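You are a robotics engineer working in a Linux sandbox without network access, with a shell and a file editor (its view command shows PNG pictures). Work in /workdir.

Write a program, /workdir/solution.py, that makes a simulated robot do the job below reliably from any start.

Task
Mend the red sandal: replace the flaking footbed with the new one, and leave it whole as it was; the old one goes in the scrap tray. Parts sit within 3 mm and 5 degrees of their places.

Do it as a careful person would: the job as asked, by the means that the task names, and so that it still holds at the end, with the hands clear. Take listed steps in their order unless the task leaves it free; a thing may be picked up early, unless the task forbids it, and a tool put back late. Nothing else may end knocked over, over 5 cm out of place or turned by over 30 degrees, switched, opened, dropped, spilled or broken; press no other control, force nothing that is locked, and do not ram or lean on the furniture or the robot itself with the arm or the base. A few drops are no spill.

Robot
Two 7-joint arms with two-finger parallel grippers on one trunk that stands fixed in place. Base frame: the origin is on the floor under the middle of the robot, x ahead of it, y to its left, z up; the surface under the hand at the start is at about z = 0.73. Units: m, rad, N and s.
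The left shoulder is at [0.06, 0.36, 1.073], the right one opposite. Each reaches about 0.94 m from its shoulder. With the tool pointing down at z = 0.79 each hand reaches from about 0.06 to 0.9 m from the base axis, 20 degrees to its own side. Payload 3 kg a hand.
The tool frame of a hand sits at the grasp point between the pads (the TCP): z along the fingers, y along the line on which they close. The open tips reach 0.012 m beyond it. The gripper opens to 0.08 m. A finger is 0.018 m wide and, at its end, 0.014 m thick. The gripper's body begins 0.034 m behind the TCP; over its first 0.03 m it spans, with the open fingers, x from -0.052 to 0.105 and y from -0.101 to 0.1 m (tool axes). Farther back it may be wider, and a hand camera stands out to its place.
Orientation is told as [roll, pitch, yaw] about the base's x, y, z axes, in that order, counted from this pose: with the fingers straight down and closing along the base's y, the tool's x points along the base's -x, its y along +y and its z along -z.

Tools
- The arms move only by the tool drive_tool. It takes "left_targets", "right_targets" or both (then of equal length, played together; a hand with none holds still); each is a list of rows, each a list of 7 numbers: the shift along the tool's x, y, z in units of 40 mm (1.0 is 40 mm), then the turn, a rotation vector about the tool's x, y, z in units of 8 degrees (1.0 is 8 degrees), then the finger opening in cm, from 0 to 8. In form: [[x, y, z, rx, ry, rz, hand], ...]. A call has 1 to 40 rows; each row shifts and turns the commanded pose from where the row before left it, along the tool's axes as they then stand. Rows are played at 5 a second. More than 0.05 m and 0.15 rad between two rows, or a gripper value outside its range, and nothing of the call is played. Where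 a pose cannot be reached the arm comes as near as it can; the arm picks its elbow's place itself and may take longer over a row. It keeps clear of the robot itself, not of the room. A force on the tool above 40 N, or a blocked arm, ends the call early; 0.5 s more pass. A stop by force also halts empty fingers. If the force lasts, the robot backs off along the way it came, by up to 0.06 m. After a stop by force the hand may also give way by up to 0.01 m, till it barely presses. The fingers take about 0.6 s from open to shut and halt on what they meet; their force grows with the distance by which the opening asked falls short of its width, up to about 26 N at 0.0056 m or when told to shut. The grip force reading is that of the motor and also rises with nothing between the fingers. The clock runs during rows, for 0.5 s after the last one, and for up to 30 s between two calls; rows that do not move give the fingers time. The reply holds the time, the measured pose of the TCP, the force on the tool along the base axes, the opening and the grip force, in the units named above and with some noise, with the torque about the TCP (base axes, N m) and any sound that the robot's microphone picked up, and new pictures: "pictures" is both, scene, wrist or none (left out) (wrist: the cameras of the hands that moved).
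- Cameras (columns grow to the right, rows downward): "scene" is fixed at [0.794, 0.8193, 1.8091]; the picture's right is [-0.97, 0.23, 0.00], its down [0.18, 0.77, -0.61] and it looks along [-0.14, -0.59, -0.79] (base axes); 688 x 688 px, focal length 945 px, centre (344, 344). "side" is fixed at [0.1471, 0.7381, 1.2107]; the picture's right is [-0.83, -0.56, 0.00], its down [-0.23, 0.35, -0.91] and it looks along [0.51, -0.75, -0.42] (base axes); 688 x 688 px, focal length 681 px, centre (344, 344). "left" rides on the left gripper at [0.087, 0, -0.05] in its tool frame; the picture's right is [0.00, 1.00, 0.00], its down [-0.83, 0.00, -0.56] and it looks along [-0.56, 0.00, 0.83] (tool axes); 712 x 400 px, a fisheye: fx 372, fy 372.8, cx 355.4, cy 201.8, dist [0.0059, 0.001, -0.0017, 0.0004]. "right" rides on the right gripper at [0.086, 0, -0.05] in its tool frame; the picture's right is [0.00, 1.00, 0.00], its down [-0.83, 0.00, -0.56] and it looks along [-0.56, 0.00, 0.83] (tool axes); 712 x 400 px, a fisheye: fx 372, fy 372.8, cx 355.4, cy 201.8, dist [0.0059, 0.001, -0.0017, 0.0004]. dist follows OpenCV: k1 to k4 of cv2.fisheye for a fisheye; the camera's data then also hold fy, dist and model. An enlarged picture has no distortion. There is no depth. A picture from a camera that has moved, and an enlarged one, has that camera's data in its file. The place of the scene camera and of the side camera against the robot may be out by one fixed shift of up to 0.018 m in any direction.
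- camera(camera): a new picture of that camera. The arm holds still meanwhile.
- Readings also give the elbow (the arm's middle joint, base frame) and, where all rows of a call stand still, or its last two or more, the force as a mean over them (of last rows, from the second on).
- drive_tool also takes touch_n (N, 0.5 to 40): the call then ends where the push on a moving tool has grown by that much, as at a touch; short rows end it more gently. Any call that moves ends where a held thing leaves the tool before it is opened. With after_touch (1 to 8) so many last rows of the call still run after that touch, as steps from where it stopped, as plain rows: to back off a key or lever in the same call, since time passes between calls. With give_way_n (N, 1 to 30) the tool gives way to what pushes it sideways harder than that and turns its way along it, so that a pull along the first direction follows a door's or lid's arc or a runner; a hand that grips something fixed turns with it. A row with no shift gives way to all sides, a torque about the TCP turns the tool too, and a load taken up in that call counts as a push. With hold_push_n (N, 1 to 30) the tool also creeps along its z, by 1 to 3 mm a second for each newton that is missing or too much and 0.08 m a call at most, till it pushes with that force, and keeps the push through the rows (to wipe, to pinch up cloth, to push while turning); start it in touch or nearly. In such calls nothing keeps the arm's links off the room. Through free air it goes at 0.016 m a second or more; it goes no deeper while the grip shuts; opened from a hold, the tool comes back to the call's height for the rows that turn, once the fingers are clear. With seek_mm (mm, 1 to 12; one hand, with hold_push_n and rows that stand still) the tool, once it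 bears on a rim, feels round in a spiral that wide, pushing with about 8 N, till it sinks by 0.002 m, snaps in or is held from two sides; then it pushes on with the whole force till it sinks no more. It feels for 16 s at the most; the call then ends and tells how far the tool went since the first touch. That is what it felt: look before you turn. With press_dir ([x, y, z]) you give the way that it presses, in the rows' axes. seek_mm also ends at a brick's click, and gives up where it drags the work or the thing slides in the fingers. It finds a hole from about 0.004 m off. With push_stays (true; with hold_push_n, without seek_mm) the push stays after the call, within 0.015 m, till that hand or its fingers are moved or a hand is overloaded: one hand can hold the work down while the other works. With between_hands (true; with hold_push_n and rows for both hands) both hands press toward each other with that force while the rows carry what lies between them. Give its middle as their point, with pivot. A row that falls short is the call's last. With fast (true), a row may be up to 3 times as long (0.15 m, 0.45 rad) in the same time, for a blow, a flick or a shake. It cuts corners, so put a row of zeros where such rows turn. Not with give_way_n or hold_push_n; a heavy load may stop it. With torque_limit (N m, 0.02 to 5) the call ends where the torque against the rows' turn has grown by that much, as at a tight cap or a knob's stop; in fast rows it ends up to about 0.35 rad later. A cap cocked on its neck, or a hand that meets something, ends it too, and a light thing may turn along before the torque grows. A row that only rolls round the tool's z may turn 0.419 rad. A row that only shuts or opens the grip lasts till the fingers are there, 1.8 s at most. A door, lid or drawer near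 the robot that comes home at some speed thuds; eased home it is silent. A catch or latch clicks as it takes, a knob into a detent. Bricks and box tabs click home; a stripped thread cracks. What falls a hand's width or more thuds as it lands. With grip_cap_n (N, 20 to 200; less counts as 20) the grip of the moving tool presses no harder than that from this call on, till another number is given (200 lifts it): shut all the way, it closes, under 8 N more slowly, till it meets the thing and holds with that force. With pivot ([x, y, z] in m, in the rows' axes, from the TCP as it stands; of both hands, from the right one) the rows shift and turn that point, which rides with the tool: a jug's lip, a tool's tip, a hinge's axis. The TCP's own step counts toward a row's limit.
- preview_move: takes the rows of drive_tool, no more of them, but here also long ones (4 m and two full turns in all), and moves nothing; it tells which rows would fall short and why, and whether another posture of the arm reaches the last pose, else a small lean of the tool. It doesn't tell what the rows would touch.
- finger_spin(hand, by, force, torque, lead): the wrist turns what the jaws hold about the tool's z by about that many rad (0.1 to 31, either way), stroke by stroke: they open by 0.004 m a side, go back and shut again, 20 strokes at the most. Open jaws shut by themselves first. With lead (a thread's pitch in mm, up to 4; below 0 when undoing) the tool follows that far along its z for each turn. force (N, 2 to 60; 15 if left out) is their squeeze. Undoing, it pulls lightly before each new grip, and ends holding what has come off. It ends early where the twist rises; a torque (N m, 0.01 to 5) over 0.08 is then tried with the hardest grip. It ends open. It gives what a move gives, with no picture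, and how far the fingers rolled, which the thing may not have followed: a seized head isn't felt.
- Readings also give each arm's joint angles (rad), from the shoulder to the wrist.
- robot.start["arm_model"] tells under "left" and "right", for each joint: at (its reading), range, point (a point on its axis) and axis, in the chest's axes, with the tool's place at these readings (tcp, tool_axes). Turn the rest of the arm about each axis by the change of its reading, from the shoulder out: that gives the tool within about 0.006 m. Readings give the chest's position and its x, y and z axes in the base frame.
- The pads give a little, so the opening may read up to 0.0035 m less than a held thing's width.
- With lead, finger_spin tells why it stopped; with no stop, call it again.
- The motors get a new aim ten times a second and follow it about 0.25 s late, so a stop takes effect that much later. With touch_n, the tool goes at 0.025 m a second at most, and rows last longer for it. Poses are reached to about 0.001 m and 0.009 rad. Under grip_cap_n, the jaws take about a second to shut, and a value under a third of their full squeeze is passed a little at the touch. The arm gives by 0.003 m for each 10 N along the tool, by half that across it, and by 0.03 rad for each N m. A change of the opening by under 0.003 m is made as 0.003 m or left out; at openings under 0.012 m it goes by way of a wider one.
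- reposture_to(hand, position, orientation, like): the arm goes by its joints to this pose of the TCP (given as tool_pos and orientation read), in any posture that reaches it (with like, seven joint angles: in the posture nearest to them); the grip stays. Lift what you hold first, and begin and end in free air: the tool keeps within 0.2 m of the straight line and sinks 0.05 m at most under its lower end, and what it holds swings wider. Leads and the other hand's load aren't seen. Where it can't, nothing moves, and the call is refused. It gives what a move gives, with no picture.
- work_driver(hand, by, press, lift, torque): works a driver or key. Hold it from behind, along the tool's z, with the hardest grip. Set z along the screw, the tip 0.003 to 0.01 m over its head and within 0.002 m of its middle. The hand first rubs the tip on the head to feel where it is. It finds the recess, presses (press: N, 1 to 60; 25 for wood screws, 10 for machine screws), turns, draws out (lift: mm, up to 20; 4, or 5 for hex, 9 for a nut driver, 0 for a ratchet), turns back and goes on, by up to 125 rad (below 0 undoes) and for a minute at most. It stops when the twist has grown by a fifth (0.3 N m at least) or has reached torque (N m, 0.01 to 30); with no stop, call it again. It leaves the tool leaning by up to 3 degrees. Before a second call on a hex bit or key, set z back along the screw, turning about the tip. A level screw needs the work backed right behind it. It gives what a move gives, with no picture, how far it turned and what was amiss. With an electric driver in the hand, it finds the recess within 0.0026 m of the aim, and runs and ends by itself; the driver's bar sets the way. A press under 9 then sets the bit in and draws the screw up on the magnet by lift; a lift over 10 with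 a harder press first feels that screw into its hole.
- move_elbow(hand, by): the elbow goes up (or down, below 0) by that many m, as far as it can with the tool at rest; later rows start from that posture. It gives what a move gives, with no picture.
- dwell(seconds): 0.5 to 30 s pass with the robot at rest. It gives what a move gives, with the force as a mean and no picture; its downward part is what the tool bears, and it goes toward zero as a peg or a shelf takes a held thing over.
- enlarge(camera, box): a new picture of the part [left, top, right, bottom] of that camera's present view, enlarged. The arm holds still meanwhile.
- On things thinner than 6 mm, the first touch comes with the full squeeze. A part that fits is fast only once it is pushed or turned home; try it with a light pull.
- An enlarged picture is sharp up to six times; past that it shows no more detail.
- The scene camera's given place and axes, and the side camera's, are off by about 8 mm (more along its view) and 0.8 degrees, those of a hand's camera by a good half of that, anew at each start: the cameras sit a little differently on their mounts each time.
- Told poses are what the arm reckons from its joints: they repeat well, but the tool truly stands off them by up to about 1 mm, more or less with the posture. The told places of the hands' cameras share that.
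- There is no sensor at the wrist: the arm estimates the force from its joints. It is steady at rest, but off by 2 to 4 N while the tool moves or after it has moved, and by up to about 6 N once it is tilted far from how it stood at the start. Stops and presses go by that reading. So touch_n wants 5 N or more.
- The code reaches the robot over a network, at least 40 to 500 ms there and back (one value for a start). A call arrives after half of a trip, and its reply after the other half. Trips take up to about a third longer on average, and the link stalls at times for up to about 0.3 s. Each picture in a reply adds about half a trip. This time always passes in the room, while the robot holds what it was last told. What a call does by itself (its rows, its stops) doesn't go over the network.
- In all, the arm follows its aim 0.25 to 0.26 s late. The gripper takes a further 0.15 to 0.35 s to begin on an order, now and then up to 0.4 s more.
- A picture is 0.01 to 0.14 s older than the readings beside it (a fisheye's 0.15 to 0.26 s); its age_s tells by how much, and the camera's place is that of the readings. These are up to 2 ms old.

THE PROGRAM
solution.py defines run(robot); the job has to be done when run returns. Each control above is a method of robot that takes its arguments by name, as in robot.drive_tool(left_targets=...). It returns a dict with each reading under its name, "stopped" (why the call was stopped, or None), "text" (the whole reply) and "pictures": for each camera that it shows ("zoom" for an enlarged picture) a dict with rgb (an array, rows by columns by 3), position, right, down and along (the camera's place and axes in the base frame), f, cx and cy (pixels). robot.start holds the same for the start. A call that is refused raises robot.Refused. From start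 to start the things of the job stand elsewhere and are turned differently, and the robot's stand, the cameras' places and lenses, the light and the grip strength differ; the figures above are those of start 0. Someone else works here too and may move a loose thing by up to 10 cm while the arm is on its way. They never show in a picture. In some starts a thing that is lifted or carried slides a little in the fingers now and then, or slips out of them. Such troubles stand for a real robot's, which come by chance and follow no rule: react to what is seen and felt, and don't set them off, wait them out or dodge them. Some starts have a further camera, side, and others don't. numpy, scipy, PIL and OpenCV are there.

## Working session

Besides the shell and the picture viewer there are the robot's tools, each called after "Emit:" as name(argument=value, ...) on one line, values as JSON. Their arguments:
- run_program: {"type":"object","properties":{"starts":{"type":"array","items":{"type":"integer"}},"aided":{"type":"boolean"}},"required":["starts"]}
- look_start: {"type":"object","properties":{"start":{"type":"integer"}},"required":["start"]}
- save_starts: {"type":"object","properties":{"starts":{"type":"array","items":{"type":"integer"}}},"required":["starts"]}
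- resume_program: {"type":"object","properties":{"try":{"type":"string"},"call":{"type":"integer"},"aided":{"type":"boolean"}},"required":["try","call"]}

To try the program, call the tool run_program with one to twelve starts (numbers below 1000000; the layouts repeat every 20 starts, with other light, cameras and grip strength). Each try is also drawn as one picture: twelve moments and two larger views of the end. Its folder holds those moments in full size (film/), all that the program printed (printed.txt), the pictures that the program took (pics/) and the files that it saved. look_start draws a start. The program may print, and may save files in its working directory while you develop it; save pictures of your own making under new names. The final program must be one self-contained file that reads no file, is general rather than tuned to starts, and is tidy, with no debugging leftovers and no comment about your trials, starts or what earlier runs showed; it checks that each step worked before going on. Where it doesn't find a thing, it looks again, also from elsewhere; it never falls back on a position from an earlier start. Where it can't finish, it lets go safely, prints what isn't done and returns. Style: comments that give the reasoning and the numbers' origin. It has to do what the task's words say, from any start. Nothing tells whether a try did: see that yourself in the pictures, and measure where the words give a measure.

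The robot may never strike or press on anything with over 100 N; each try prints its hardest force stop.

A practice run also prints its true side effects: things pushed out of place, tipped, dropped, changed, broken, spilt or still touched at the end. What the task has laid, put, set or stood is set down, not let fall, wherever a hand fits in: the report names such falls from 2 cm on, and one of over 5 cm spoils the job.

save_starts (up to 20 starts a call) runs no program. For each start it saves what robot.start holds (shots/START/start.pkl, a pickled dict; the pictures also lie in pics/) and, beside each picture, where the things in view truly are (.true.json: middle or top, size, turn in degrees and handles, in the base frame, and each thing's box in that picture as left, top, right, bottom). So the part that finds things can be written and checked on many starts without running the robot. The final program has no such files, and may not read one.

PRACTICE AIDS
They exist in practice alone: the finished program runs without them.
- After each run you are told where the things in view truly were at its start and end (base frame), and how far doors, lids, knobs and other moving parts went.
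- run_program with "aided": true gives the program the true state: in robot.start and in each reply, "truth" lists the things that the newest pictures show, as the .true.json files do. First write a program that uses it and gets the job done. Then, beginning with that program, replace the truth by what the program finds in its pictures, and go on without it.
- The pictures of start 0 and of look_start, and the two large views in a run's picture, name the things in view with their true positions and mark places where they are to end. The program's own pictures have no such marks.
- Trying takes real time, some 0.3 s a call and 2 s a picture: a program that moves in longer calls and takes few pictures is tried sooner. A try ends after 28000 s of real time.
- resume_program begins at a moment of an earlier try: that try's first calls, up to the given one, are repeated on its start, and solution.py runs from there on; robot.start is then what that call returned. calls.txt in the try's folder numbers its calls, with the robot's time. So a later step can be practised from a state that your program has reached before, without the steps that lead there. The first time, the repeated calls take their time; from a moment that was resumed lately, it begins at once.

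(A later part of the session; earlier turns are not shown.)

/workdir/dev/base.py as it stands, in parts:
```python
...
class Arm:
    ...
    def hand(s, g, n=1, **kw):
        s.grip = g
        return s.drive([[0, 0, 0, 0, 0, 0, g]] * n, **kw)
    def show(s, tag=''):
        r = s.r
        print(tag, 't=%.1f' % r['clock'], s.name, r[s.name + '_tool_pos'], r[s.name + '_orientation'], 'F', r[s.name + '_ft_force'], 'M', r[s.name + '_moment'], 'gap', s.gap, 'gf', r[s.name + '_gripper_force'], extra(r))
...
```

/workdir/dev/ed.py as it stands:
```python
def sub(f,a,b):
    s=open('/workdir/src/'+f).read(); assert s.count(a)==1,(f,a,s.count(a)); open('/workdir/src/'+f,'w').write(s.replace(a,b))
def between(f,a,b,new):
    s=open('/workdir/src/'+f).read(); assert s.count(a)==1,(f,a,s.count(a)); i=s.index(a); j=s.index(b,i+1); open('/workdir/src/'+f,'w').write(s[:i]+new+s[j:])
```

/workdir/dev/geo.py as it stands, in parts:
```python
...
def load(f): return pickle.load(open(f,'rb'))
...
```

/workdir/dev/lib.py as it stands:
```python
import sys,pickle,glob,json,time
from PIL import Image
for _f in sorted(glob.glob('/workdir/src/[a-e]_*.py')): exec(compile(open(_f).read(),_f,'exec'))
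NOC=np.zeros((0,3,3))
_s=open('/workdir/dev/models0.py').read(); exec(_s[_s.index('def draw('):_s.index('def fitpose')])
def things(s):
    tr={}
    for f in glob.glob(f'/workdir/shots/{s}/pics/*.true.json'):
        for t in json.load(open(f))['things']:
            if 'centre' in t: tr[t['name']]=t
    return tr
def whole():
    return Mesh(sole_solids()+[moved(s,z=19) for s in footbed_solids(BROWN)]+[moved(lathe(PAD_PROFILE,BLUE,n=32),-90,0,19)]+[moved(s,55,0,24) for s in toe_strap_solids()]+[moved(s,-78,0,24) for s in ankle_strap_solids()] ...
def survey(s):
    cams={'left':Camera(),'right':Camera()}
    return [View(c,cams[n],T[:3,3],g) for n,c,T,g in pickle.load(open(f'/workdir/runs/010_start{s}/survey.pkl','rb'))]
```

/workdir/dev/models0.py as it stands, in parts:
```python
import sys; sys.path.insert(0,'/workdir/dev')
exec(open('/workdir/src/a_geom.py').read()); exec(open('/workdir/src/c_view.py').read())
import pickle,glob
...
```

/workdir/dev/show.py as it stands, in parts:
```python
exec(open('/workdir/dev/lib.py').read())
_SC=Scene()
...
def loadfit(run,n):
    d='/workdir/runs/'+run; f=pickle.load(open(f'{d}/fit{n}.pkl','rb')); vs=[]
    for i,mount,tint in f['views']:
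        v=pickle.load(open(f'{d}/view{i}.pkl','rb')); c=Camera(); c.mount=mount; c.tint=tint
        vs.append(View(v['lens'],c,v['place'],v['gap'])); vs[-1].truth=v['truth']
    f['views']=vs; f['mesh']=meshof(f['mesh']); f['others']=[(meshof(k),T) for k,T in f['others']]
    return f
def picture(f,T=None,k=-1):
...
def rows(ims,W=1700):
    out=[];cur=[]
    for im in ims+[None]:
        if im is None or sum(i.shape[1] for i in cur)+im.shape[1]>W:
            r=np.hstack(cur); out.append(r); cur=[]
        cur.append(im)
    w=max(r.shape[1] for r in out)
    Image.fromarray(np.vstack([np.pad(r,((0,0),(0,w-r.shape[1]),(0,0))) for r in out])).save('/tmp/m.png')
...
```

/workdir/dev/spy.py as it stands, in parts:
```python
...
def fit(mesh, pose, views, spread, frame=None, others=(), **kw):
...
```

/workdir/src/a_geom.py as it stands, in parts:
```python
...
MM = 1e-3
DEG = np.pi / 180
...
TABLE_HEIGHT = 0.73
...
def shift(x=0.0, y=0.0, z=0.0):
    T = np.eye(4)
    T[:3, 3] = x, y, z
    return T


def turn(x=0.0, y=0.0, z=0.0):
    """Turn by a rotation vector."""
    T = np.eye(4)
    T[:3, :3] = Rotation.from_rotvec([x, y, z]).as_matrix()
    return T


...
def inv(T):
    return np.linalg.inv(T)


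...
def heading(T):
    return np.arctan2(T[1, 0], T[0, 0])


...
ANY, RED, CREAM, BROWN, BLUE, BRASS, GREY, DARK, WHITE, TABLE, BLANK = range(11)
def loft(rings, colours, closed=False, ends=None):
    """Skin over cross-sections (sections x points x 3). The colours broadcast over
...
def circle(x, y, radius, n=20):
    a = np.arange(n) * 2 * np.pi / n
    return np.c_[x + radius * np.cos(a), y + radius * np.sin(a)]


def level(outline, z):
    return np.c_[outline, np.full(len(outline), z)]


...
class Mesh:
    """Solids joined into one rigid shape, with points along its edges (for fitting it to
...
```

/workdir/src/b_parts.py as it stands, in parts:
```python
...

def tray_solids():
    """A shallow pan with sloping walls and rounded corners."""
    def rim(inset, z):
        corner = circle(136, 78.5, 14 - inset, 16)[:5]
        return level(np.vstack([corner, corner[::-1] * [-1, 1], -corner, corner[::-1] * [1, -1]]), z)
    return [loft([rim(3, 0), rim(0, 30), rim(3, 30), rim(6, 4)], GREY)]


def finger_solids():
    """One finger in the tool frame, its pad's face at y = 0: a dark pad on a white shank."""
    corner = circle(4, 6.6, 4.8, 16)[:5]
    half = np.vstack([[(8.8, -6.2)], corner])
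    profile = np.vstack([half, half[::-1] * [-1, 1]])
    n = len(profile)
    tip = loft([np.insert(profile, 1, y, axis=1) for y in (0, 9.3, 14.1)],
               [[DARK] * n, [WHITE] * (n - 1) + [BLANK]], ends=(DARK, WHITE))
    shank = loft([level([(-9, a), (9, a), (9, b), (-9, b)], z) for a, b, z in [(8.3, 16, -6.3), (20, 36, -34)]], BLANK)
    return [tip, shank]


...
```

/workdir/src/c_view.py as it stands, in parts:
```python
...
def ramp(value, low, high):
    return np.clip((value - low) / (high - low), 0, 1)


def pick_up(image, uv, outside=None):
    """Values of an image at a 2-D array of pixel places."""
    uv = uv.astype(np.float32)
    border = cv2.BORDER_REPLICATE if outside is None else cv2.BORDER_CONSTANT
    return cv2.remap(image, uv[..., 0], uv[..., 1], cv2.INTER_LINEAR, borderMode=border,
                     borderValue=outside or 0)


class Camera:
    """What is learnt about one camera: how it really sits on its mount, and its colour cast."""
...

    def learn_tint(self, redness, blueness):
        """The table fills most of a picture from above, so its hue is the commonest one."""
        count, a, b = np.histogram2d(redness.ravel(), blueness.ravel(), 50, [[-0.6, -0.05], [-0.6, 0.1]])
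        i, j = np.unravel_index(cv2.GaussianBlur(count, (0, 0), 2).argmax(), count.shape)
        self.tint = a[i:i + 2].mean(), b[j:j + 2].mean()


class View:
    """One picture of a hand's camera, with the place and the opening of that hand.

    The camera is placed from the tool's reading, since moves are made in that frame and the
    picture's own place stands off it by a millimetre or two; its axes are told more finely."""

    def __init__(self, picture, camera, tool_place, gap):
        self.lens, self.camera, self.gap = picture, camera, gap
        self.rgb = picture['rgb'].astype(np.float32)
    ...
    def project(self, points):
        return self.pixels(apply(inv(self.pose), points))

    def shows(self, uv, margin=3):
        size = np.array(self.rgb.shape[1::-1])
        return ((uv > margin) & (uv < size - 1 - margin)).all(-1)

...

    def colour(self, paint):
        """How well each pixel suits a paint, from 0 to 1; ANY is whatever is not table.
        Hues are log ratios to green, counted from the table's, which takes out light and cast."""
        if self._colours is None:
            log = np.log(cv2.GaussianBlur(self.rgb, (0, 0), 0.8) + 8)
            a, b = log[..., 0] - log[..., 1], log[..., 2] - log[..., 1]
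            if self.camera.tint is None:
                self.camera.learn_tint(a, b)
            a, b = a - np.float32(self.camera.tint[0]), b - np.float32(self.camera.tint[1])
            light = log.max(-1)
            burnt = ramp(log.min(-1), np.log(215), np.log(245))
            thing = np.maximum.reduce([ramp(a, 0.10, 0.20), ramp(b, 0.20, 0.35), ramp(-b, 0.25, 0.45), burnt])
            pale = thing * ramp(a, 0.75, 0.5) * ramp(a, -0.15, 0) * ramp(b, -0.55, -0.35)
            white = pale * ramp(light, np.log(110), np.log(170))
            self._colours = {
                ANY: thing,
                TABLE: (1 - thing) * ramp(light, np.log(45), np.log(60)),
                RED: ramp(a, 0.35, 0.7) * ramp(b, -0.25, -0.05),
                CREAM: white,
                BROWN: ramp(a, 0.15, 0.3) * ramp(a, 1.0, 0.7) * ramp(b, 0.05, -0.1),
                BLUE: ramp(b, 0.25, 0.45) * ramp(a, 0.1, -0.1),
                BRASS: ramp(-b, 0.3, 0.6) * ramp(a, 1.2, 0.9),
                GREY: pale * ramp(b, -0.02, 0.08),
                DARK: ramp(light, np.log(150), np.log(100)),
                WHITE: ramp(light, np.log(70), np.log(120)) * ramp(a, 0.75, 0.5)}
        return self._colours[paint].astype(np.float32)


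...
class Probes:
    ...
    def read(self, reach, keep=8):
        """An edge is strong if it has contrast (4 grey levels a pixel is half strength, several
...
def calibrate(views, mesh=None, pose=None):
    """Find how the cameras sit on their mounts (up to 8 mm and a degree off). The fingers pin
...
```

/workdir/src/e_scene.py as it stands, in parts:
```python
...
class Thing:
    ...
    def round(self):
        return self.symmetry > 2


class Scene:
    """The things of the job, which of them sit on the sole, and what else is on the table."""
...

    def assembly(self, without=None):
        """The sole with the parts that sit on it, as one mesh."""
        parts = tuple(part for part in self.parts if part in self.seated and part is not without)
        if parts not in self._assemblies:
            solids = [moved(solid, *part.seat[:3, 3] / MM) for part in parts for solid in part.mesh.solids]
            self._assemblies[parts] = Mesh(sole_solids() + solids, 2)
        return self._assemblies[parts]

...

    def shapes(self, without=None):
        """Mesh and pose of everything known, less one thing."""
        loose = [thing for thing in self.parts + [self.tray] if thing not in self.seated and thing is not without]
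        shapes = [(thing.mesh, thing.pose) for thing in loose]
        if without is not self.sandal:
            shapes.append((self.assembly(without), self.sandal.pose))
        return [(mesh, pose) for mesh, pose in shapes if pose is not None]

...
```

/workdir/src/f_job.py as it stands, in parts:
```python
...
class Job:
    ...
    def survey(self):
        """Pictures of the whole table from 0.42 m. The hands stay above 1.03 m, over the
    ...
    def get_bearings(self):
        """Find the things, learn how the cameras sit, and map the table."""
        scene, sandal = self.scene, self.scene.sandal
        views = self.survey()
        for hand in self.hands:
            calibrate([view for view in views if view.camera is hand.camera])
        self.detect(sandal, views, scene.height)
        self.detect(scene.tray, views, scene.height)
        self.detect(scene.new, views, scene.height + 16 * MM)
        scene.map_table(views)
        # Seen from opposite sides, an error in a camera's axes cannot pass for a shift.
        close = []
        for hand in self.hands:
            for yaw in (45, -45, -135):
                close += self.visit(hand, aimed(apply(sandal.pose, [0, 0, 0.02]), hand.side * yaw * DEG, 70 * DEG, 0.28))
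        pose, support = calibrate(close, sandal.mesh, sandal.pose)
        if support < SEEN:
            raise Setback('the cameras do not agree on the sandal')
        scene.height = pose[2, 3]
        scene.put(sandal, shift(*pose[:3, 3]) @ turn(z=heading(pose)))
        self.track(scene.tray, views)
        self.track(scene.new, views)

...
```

View /tmp/m.png

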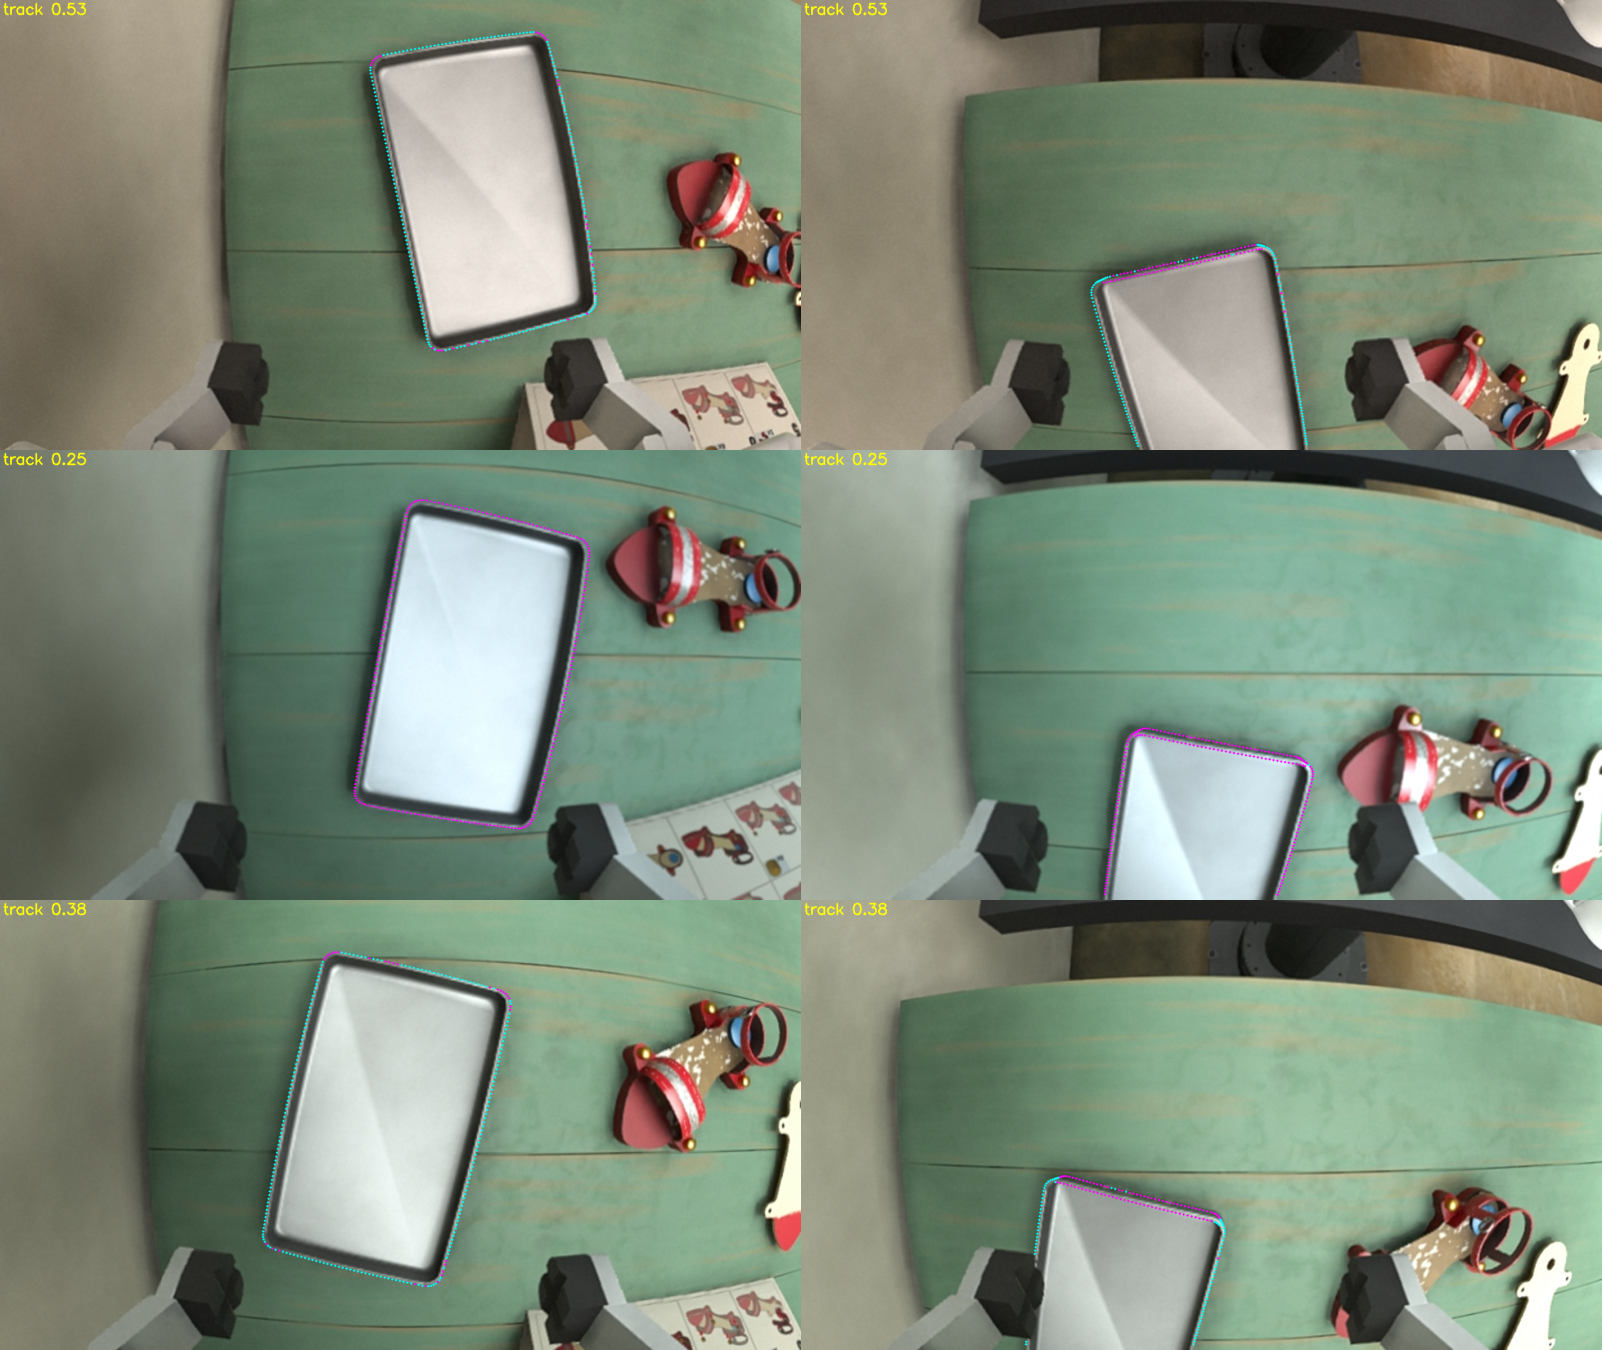

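```bash
cd /workdir; cat > /tmp/a.py <<'E'
exec(open('/workdir/dev/show.py').read().split("if __name__")[0])
TR={21:(.641,-.385,-103),22:(.581,-.23,-78),23:(.665,-.249,-79),24:(.673,-.357,-87),25:(.813,-.316,-97),26:(.613,-.249,-101),27:(.564,-.371,-86),29:(.614,-.335,-103),30:(.618,-.223,-95),31:(.58,-.314,-89),32:(.585,-.301,-105)}
def tray(a=149,b=92.5,r=14,h=29,i0=9,paint=GREY,low=None):
    def rim(inset,z):
        corner=circle(a-r,b-r,r-inset,16)[:5]
        return level(np.vstack([corner,corner[::-1]*[-1,1],-corner,corner[::-1]*[1,-1]]),z)
    return [loft([rim(i0,0),rim(1.5,h-4),rim(0,h-2),rim(1.5,h),rim(4,h),rim(i0+2,4)],np.array([low if low is not None else paint,paint,paint,paint,paint])[:,None],ends=(paint,paint))]
SP=np.array([3*MM,3*MM,.1*MM,.05*DEG,.05*DEG,2*DEG])
ms={'old':Scene().tray.mesh,'new':Mesh(tray(),4),'blank':Mesh(tray(low=BLANK),4),'any':Mesh(tray(paint=ANY,low=BLANK),4)}
for s,(x,y,yaw) in TR.items():
    for n in (10,46):
        try: f=loadfit(f'014_start{s}',n)
        except FileNotFoundError: continue
        T=shift(x,y,0.7305)@turn(z=(yaw+90)*DEG); out=[]
        for k,m in ms.items():
            P,sup=fit(m,shift(.003,-.003)@T,f['views'],SP,others=[(f['mesh'],f['T'])] if n==46 else [])
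            out.append('%s %.2f %s %4.1f'%(k,sup,np.round((P-T)[:2,3]*1000,1),(heading(P)-heading(T))/DEG))
        print(s,n,' | '.join(out))
f=loadfit('014_start26',10); v=f['views'][4]
g=loadfit('014_start29',46); g['others']=[(g['mesh'],g['T'])]; g['mesh']=ms['blank']; g['T']=shift(.614,-.335,.7305)@turn(z=-13*DEG)
rows([cv2.resize(np.dstack([v.colour(p)*255]*3).astype(np.uint8),(800,450)) for p in (GREY,ANY,TABLE)]+[picture(g)])
E
python3 /tmp/a.py
```

```text
21 10 old 0.42 [-1.1  0.7]  0.4 | new 0.47 [-0.6  0.2]  0.4 | blank 0.53 [-1.   0.3]  0.4 | any 0.52 [-1.   0.3]  0.4
21 46 old 0.68 [ 3.5 -0.9] -0.4 | new 0.53 [4.2 0.5]  1.1 | blank 0.53 [4.2 0.5]  1.1 | any 0.51 [4.2 0.5]  1.0
22 10 old 0.55 [1.  1.2] -0.2 | new 0.53 [-0.3  0.6] -0.3 | blank 0.61 [-0.3  0.6] -0.3 | any 0.60 [-0.3  0.6] -0.3
22 46 old 0.78 [2.7 1.2] -0.2 | new 0.51 [2.4 1.2] -0.9 | blank 0.51 [2.4 1.2] -0.9 | any 0.51 [2.4 1.2] -0.9
23 10 old 0.49 [-1.3  0.4]  0.4 | new 0.51 [0.2 0.3]  0.5 | blank 0.57 [0.2 0.3]  0.5 | any 0.54 [-1.4  0.1]  0.4
23 46 old 0.89 [2.5 1. ]  0.5 | new 0.64 [3.2 0.1]  0.6 | blank 0.64 [3.2 0.1]  0.6 | any 0.65 [3.2 0.1]  0.6
24 10 old 0.34 [-1.1  0.5]  0.5 | new 0.42 [-0.5 -0.6]  0.3 | blank 0.48 [-0.8 -0.4]  0.2 | any 0.48 [-0.8 -0.5]  0.2
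24 46 old 0.60 [2.9 0.9]  0.7 | new 0.49 [2.8 1.2]  0.7 | blank 0.49 [2.8 1.2]  0.7 | any 0.49 [2.8 1.2]  0.7
25 10 old 0.41 [0.1 0.8]  0.4 | new 0.47 [-0.2  0.2]  0.3 | blank 0.57 [-0.2  0.2]  0.4 | any 0.57 [-0.2  0.2]  0.4
25 46 old 0.61 [ 3.8 -0.4] -0.4 | new 0.51 [3.6 0.5]  0.6 | blank 0.51 [3.6 0.5]  0.6 | any 0.50 [3.6 0.5]  0.6
26 10 old 0.27 [ 0.3 -0.2]  0.4 | new 0.27 [2.3 0.3] -0.1 | blank 0.30 [2.5 1. ]  0.3 | any 0.30 [2.5 1.1]  0.3
27 10 old 0.51 [-0.5  0.3] -0.4 | new 0.52 [-0.3 -0.1] -0.5 | blank 0.59 [-0.2 -0. ] -0.5 | any 0.58 [-0.3 -0.1] -0.5
27 46 old 0.64 [ 2.9 -0.1] -0.5 | new 0.39 [3.  0.6] -0.7 | blank 0.39 [3.  0.6] -0.7 | any 0.38 [3.  0.5] -0.7
29 10 old 0.37 [-1.   0.5]  0.2 | new 0.46 [-1.4  0.3]  0.1 | blank 0.57 [-1.4  0.3]  0.1 | any 0.56 [-1.4  0.3]  0.1
29 46 old 0.60 [ 3.6 -1.5] -1.0 | new 0.59 [ 3.9 -0.3]  0.8 | blank 0.59 [ 3.9 -0.3]  0.8 | any 0.55 [ 3.9 -0.3]  0.5
30 10 old 0.45 [-0.8  1. ]  0.3 | new 0.48 [-1.4  0.5]  0.4 | blank 0.53 [-1.4  0.5]  0.4 | any 0.53 [-1.4  0.5]  0.4
31 10 old 0.42 [0.9 0.3]  0.2 | new 0.44 [ 1.1 -0.5]  0.4 | blank 0.53 [ 1.1 -0.4]  0.4 | any 0.53 [ 1.2 -1. ]  0.4
31 46 old 0.58 [3.1 0.3]  0.4 | new 0.39 [2.9 1. ]  0.3 | blank 0.39 [2.9 1. ]  0.3 | any 0.59 [ 3.2 -0.4]  1.0
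32 10 old 0.41 [-0.1  0.6]  0.2 | new 0.45 [0.4 0.4]  0.2 | blank 0.53 [0.1 0.5]  0.2 | any 0.53 [-0.1  0.2]  0.4
32 46 old 0.57 [ 3.5 -0.9]  0.1 | new 0.43 [ 3.9 -0.2]  0.7 | blank 0.43 [ 3.9 -0.2]  0.7 | any 0.42 [ 3.9 -0.1]  0.7
```

View /tmp/m.png

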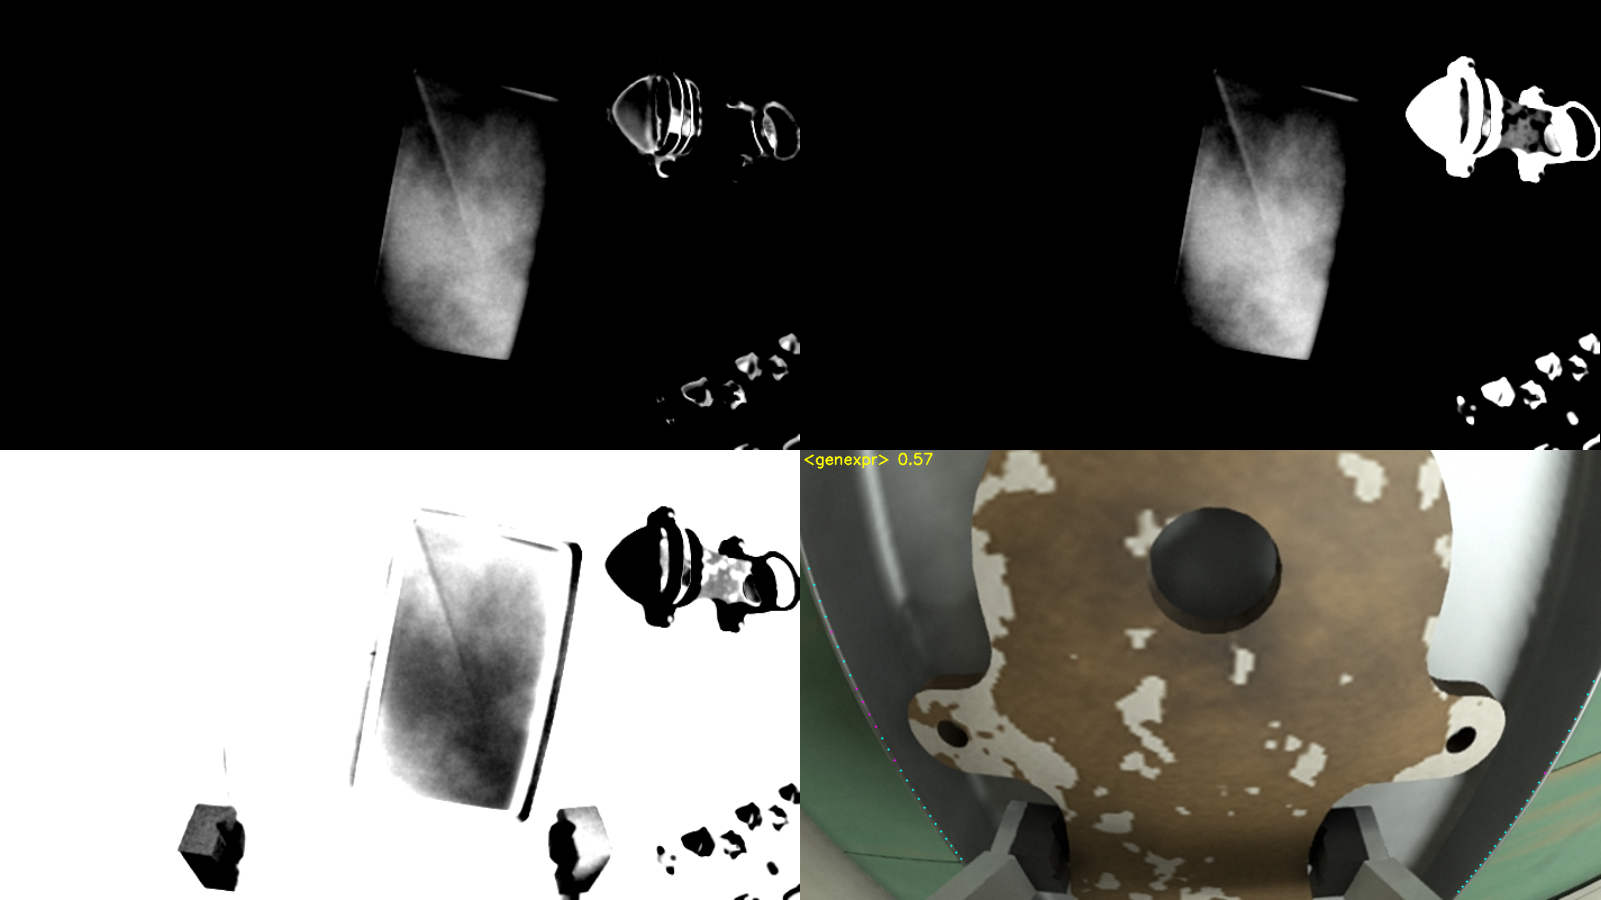

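```bash
cd /workdir; python3 - <<'E'
exec(open('/workdir/dev/ed.py').read())
between('c_view.py',"    def learn_tint","class View",'''    def learn_tint(self, views):
        """Most of the table's middle is bare, so the table's hue is the commonest one there."""
        middle = np.mgrid[0.42:0.74:0.003, -0.45:0.45:0.003, TABLE_HEIGHT:1].transpose(1, 2, 3, 0)[:, :, 0]
        hues = np.vstack([pick_up(view.hues()[..., :2], view.project(middle))[view.shows(view.project(middle))]
                          for view in views])
        count, a, b = np.histogram2d(*hues.T, 70, [[-0.7, 0.1], [-0.6, 0.2]])
        i, j = np.unravel_index(cv2.GaussianBlur(count, (0, 0), 2).argmax(), count.shape)
        self.tint = np.float32([a[i:i + 2].mean(), b[j:j + 2].mean()])


''')
between('c_view.py',"    def colour(self","            thing = np.maximum",'''    def hues(self):
        """Redness and blueness as log ratios to green, and the logs of the brightest and dimmest channel."""
        log = np.log(cv2.GaussianBlur(self.rgb, (0, 0), 0.8) + 8)
        return np.dstack([log[..., 0] - log[..., 1], log[..., 2] - log[..., 1], log.max(-1), log.min(-1)])

    def colour(self, paint):
        """How well each pixel suits a paint, from 0 to 1; ANY is whatever is not table.
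        Hues are counted from the table's, which takes out the light and the camera's cast."""
        if self._colours is None:
            a, b, light, dim = self.hues().transpose(2, 0, 1)
            a, b = a - self.camera.tint[0], b - self.camera.tint[1]
            burnt = ramp(dim, np.log(215), np.log(245))
''')
sub('f_job.py',"""            calibrate([view for view in views if view.camera is hand.camera])
""","""            own = [view for view in views if view.camera is hand.camera]
            hand.camera.learn_tint(own)
            calibrate(own)
""")
between('b_parts.py',"def tray_solids","def finger_solids",'''def tray_solids():
    """A shallow pan with a rolled rim. Its foot is rounded and in shadow, so it shows no edge."""
    def rim(inset, z):
        corner = circle(135, 78.5, 14 - inset, 16)[:5]
        return level(np.vstack([corner, corner[::-1] * [-1, 1], -corner, corner[::-1] * [1, -1]]), z)
    rings = [rim(9, 0), rim(1.5, 25), rim(0, 27), rim(1.5, 29), rim(4, 29), rim(11, 4)]
    return [loft(rings, [[BLANK]] + [[GREY]] * 4, ends=(GREY, GREY))]


''')
sub('e_scene.py',"""    def shapes(self, without=None):
        \"\"\"Mesh and pose of everything known, less one thing.\"\"\"
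        loose = [thing for thing in self.parts + [self.tray] if thing not in self.seated and thing is not without]
        shapes = [(thing.mesh, thing.pose) for thing in loose]
        if without is not self.sandal:
            shapes.append((self.assembly(without), self.sandal.pose))
""","""    def shapes(self, *without):
        \"\"\"Mesh and pose of everything known, less some things.\"\"\"
        shapes = [(thing.mesh, thing.pose) for thing in self.parts + [self.tray] if thing not in self.seated + list(without)]
        if self.sandal not in without:
            shapes.append((self.assembly(*without), self.sandal.pose))
""")
sub('e_scene.py',"def assembly(self, without=None):","def assembly(self, *without):")
sub('e_scene.py',"if part in self.seated and part is not without)","if part in self.seated and part not in without)")
s=open('/workdir/dev/lib.py').read()
s=s.replace("    return [View(c,cams[n],T[:3,3],g) for n,c,T,g in pickle.load(open(f'/workdir/runs/010_start{s}/survey.pkl','rb'))]","""    vs=[View(c,cams[n],T[:3,3],g) for n,c,T,g in pickle.load(open(f'/workdir/runs/010_start{s}/survey.pkl','rb'))]
    for c in cams.values(): c.learn_tint([v for v in vs if v.camera is c])
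    return vs""")
open('/workdir/dev/lib.py','w').write(s)
E
cat > /tmp/a.py <<'E'
exec(open('/workdir/dev/show.py').read().split("if __name__")[0])
for s in range(21,33):
    f=loadfit(f'014_start{s}',1); out=[]
    for vs in (f['views'][:3],f['views'][3:]):
        c=Camera(); c.learn_tint(vs); out+=[np.round(vs[0].camera.tint,2),np.round(c.tint,2)]
    print(s,*out)
FIRM = np.array([1 * MM, 0.7 * MM, 0.1 * MM, 0.7 * DEG, 1 * DEG, 1 * DEG])
SLID = np.array([3 * MM, 0.7 * MM, 4 * MM, 0.7 * DEG, 4 * DEG, 1 * DEG])
for run in sorted(glob.glob('/workdir/runs/01[34]_*')):
    for l in open(run+'/spy.txt'):
        if '<genexpr> heel pad' in l:
            n=int(l.split()[3]); f=loadfit(run.split('/')[-1],n)
            if f['spread'][2]>0.001: continue
            v=f['views'][0]; tool=v.tool; hold=inv(tool)@f['pose']; out=[]
            for sq in (1,(v.gap+1.4*MM)/(36*MM)):
                S=np.diag([1,sq,1,1])
                for sp in (FIRM,SLID):
                    T,sup=fit(f['mesh'],tool@S@hold,f['views'],sp,tool)
                    out.append('%.2f %s'%(sup,np.round((inv(tool)@T-hold)[[0,2],3]*1000,1)))
            print(run[-6:],n,'gap %.1f'%(v.gap*1000),' | '.join(out))
E
python3 /tmp/a.py
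```

```text
21 [-0.19 -0.22] [-0.19 -0.22] [-0.15 -0.24] [-0.15 -0.23]
22 [-0.22 -0.19] [-0.21 -0.18] [-0.18 -0.23] [-0.17 -0.21]
23 [-0.19 -0.2 ] [-0.2  -0.22] [-0.22 -0.22] [-0.19 -0.21]
24 [-0.18 -0.23] [-0.17 -0.23] [-0.17 -0.22] [-0.16 -0.22]
25 [-0.17 -0.29] [-0.18 -0.3 ] [-0.17 -0.3 ] [-0.16 -0.29]
26 [-0.23 -0.17] [-0.24 -0.18] [-0.06 -0.09] [-0.28 -0.13]
27 [-0.24 -0.23] [-0.25 -0.23] [-0.21 -0.23] [-0.19 -0.21]
28 [-0.22 -0.2 ] [-0.23 -0.21] [-0.19 -0.24] [-0.17 -0.23]
29 [-0.24 -0.19] [-0.24 -0.18] [-0.23 -0.2 ] [-0.23 -0.18]
30 [-0.23 -0.23] [-0.24 -0.24] [-0.25 -0.26] [-0.19 -0.19]
31 [-0.19 -0.2 ] [-0.2  -0.21] [-0.18 -0.19] [-0.17 -0.18]
32 [-0.14 -0.26] [-0.13 -0.25] [-0.17 -0.26] [-0.15 -0.24]
start0 39 gap 33.2 0.53 [0.1 0.1] | 0.57 [-1.7  1.5] | 0.55 [0.3 0. ] | 0.55 [0.2 0.1]
start0 60 gap 33.2 0.52 [-0.3  0.1] | 0.55 [-1.8  1.3] | 0.53 [-0. -0.] | 0.53 [ 0.3 -0.3]
start0 63 gap 33.2 0.50 [-0.   0.1] | 0.52 [-1.3  1. ] | 0.50 [ 0.2 -0. ] | 0.50 [ 0.7 -0.5]
tart21 39 gap 33.0 0.55 [-1.7  0. ] | 0.57 [-2.7  0.7] | 0.53 [-1.4 -0.1] | 0.54 [-0.2 -0.9]
tart21 60 gap 32.8 0.40 [0.3 0.1] | 0.47 [-2.7  2.1] | 0.45 [0.4 0. ] | 0.45 [0.2 0.2]
tart21 63 gap 32.8 0.40 [-0.1  0.1] | 0.47 [-2.8  2. ] | 0.45 [0.1 0. ] | 0.45 [-0.1  0.1]
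tart22 39 gap 33.1 0.64 [-0.9  0.1] | 0.66 [-2.7  1.3] | 0.62 [-0.7 -0. ] | 0.63 [-0.4 -0.3]
tart22 60 gap 33.3 0.43 [-0.2  0.1] | 0.47 [-2.7  1.8] | 0.47 [-0.1  0. ] | 0.47 [-0.7  0.4]
tart22 63 gap 33.3 0.41 [0.1 0.1] | 0.45 [-2.3  1.6] | 0.45 [0.1 0. ] | 0.45 [-0.2  0.2]
tart23 39 gap 32.9 0.54 [0.7 0.1] | 0.59 [-1.2  1.4] | 0.57 [ 0.9 -0. ] | 0.56 [ 1.4 -0.4]
tart23 60 gap 33.1 0.42 [-1.2  0. ] | 0.46 [-3.1  1.3] | 0.44 [-1. -0.] | 0.44 [-0.8 -0.2]
tart23 63 gap 33.1 0.41 [-0.1  0. ] | 0.43 [-1.6  1. ] | 0.42 [ 0.1 -0. ] | 0.42 [ 0.9 -0.5]
tart24 39 gap 33.0 0.35 [-0.6  0.1] | 0.38 [-2.9  1.5] | 0.37 [-0.4 -0. ] | 0.37 [-0.3 -0.1]
tart24 60 gap 33.0 0.37 [-0.7  0.1] | 0.42 [-3.5  1.9] | 0.39 [-0.5  0. ] | 0.39 [-1.2  0.5]
tart24 63 gap 33.0 0.31 [-0.   0.1] | 0.36 [-2.6  1.7] | 0.33 [0.1 0. ] | 0.33 [-0.5  0.4]
tart25 39 gap 33.5 0.57 [0.3 0.1] | 0.62 [-1.4  1.4] | 0.60 [0.5 0. ] | 0.60 [0.3 0.2]
tart27 39 gap 33.7 0.49 [-1.1  0. ] | 0.49 [-1.9  0.5] | 0.46 [-1. -0.] | 0.47 [-0.4 -0.4]
tart27 60 gap 33.7 0.38 [-0.3  0.1] | 0.42 [-2.6  1.6] | 0.40 [-0.2  0. ] | 0.41 [-1.2  0.7]
tart27 63 gap 33.7 0.35 [-0.   0.1] | 0.39 [-2.1  1.4] | 0.36 [0.1 0. ] | 0.37 [-0.7  0.5]
tart29 39 gap 33.2 0.43 [-0.7  0.1] | 0.47 [-2.8  1.5] | 0.45 [-0.6  0. ] | 0.46 [-0.7  0.1]
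tart31 39 gap 33.1 0.35 [2.  0.1] | 0.46 [-2.5  3.3] | 0.41 [2.1 0.1] | 0.45 [-0.1  1.7]
tart31 60 gap 33.1 0.45 [0.4 0.1] | 0.50 [-2.2  1.8] | 0.49 [0.5 0. ] | 0.49 [0.2 0.2]
tart31 63 gap 33.1 0.37 [-0.   0.1] | 0.40 [-2.2  1.5] | 0.38 [ 0.1 -0. ] | 0.38 [ 0.2 -0.1]
tart32 39 gap 32.9 0.58 [-1.6 -0. ] | 0.58 [-2.   0.2] | 0.51 [-1.3 -0.1] | 0.55 [ 0.4 -1.3]
tart32 60 gap 32.8 0.48 [-1.5  0.1] | 0.56 [-4.2  1.8] | 0.51 [-1.3  0. ] | 0.51 [-1.7  0.2]
tart32 63 gap 32.8 0.43 [-0.1  0.1] | 0.49 [-2.6  1.6] | 0.45 [ 0. -0.] | 0.45 [-0.1  0.1]
```

```bash
cd /workdir; ls; ls src dev runs | head -120; wc -l src/*; cat dev/build.sh; cat dev/ed.py
```

```text
dev
pics
runs
shots
solution.py
src
start0
dev:
base.py
build.sh
cal0.py
cal0L.npy
e1.py
e2.py
e3.py
e4.py
e5.py
e6.py
e7.py
e8.py
ed.py
fb_outline.npy
geo.py
lib.py
meas1.py
models0.py
mont.py
nfpose.npy
sf.py
show.py
spy.py
stat0.py
stat1.py
t_find.py
vm.py

runs:
002_start0
003_start0
004_start0
005_start0
006_start0
007_start0
008_start0
009_start0
010_start0
010_start1
010_start10
010_start11
010_start2
010_start3
010_start4
010_start5
010_start6
010_start7
010_start8
010_start9
011_start0
012_start0
012_start21
012_start25
012_start28
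013_start0
013_start21
013_start25
013_start28
014_start21
014_start22
014_start23
014_start24
014_start25
014_start26
014_start27
014_start28
014_start29
014_start30
014_start31
014_start32

src:
a_geom.py
b_parts.py
c_view.py
d_hand.py
e_scene.py
f_job.py
  205 src/a_geom.py
  115 src/b_parts.py
  303 src/c_view.py
  176 src/d_hand.py
  114 src/e_scene.py
  403 src/f_job.py
 1316 total
#!/bin/bash
cd /workdir
python3 - "$@" <<'P'
import glob,sys
s='\n\n'.join(open(f).read().rstrip('\n')+'\n' for f in sorted(glob.glob('src/[a-z]_*.py')))
for f in sys.argv[1:]: s+=open('dev/'+f+'.py').read()
open('solution.py','w').write(s); compile(s,'solution.py','exec')
P
def sub(f,a,b):
    s=open('/workdir/src/'+f).read(); assert s.count(a)==1,(f,a,s.count(a)); open('/workdir/src/'+f,'w').write(s.replace(a,b))
def between(f,a,b,new):
    s=open('/workdir/src/'+f).read(); assert s.count(a)==1,(f,a,s.count(a)); i=s.index(a); j=s.index(b,i+1); open('/workdir/src/'+f,'w').write(s[:i]+new+s[j:])
```

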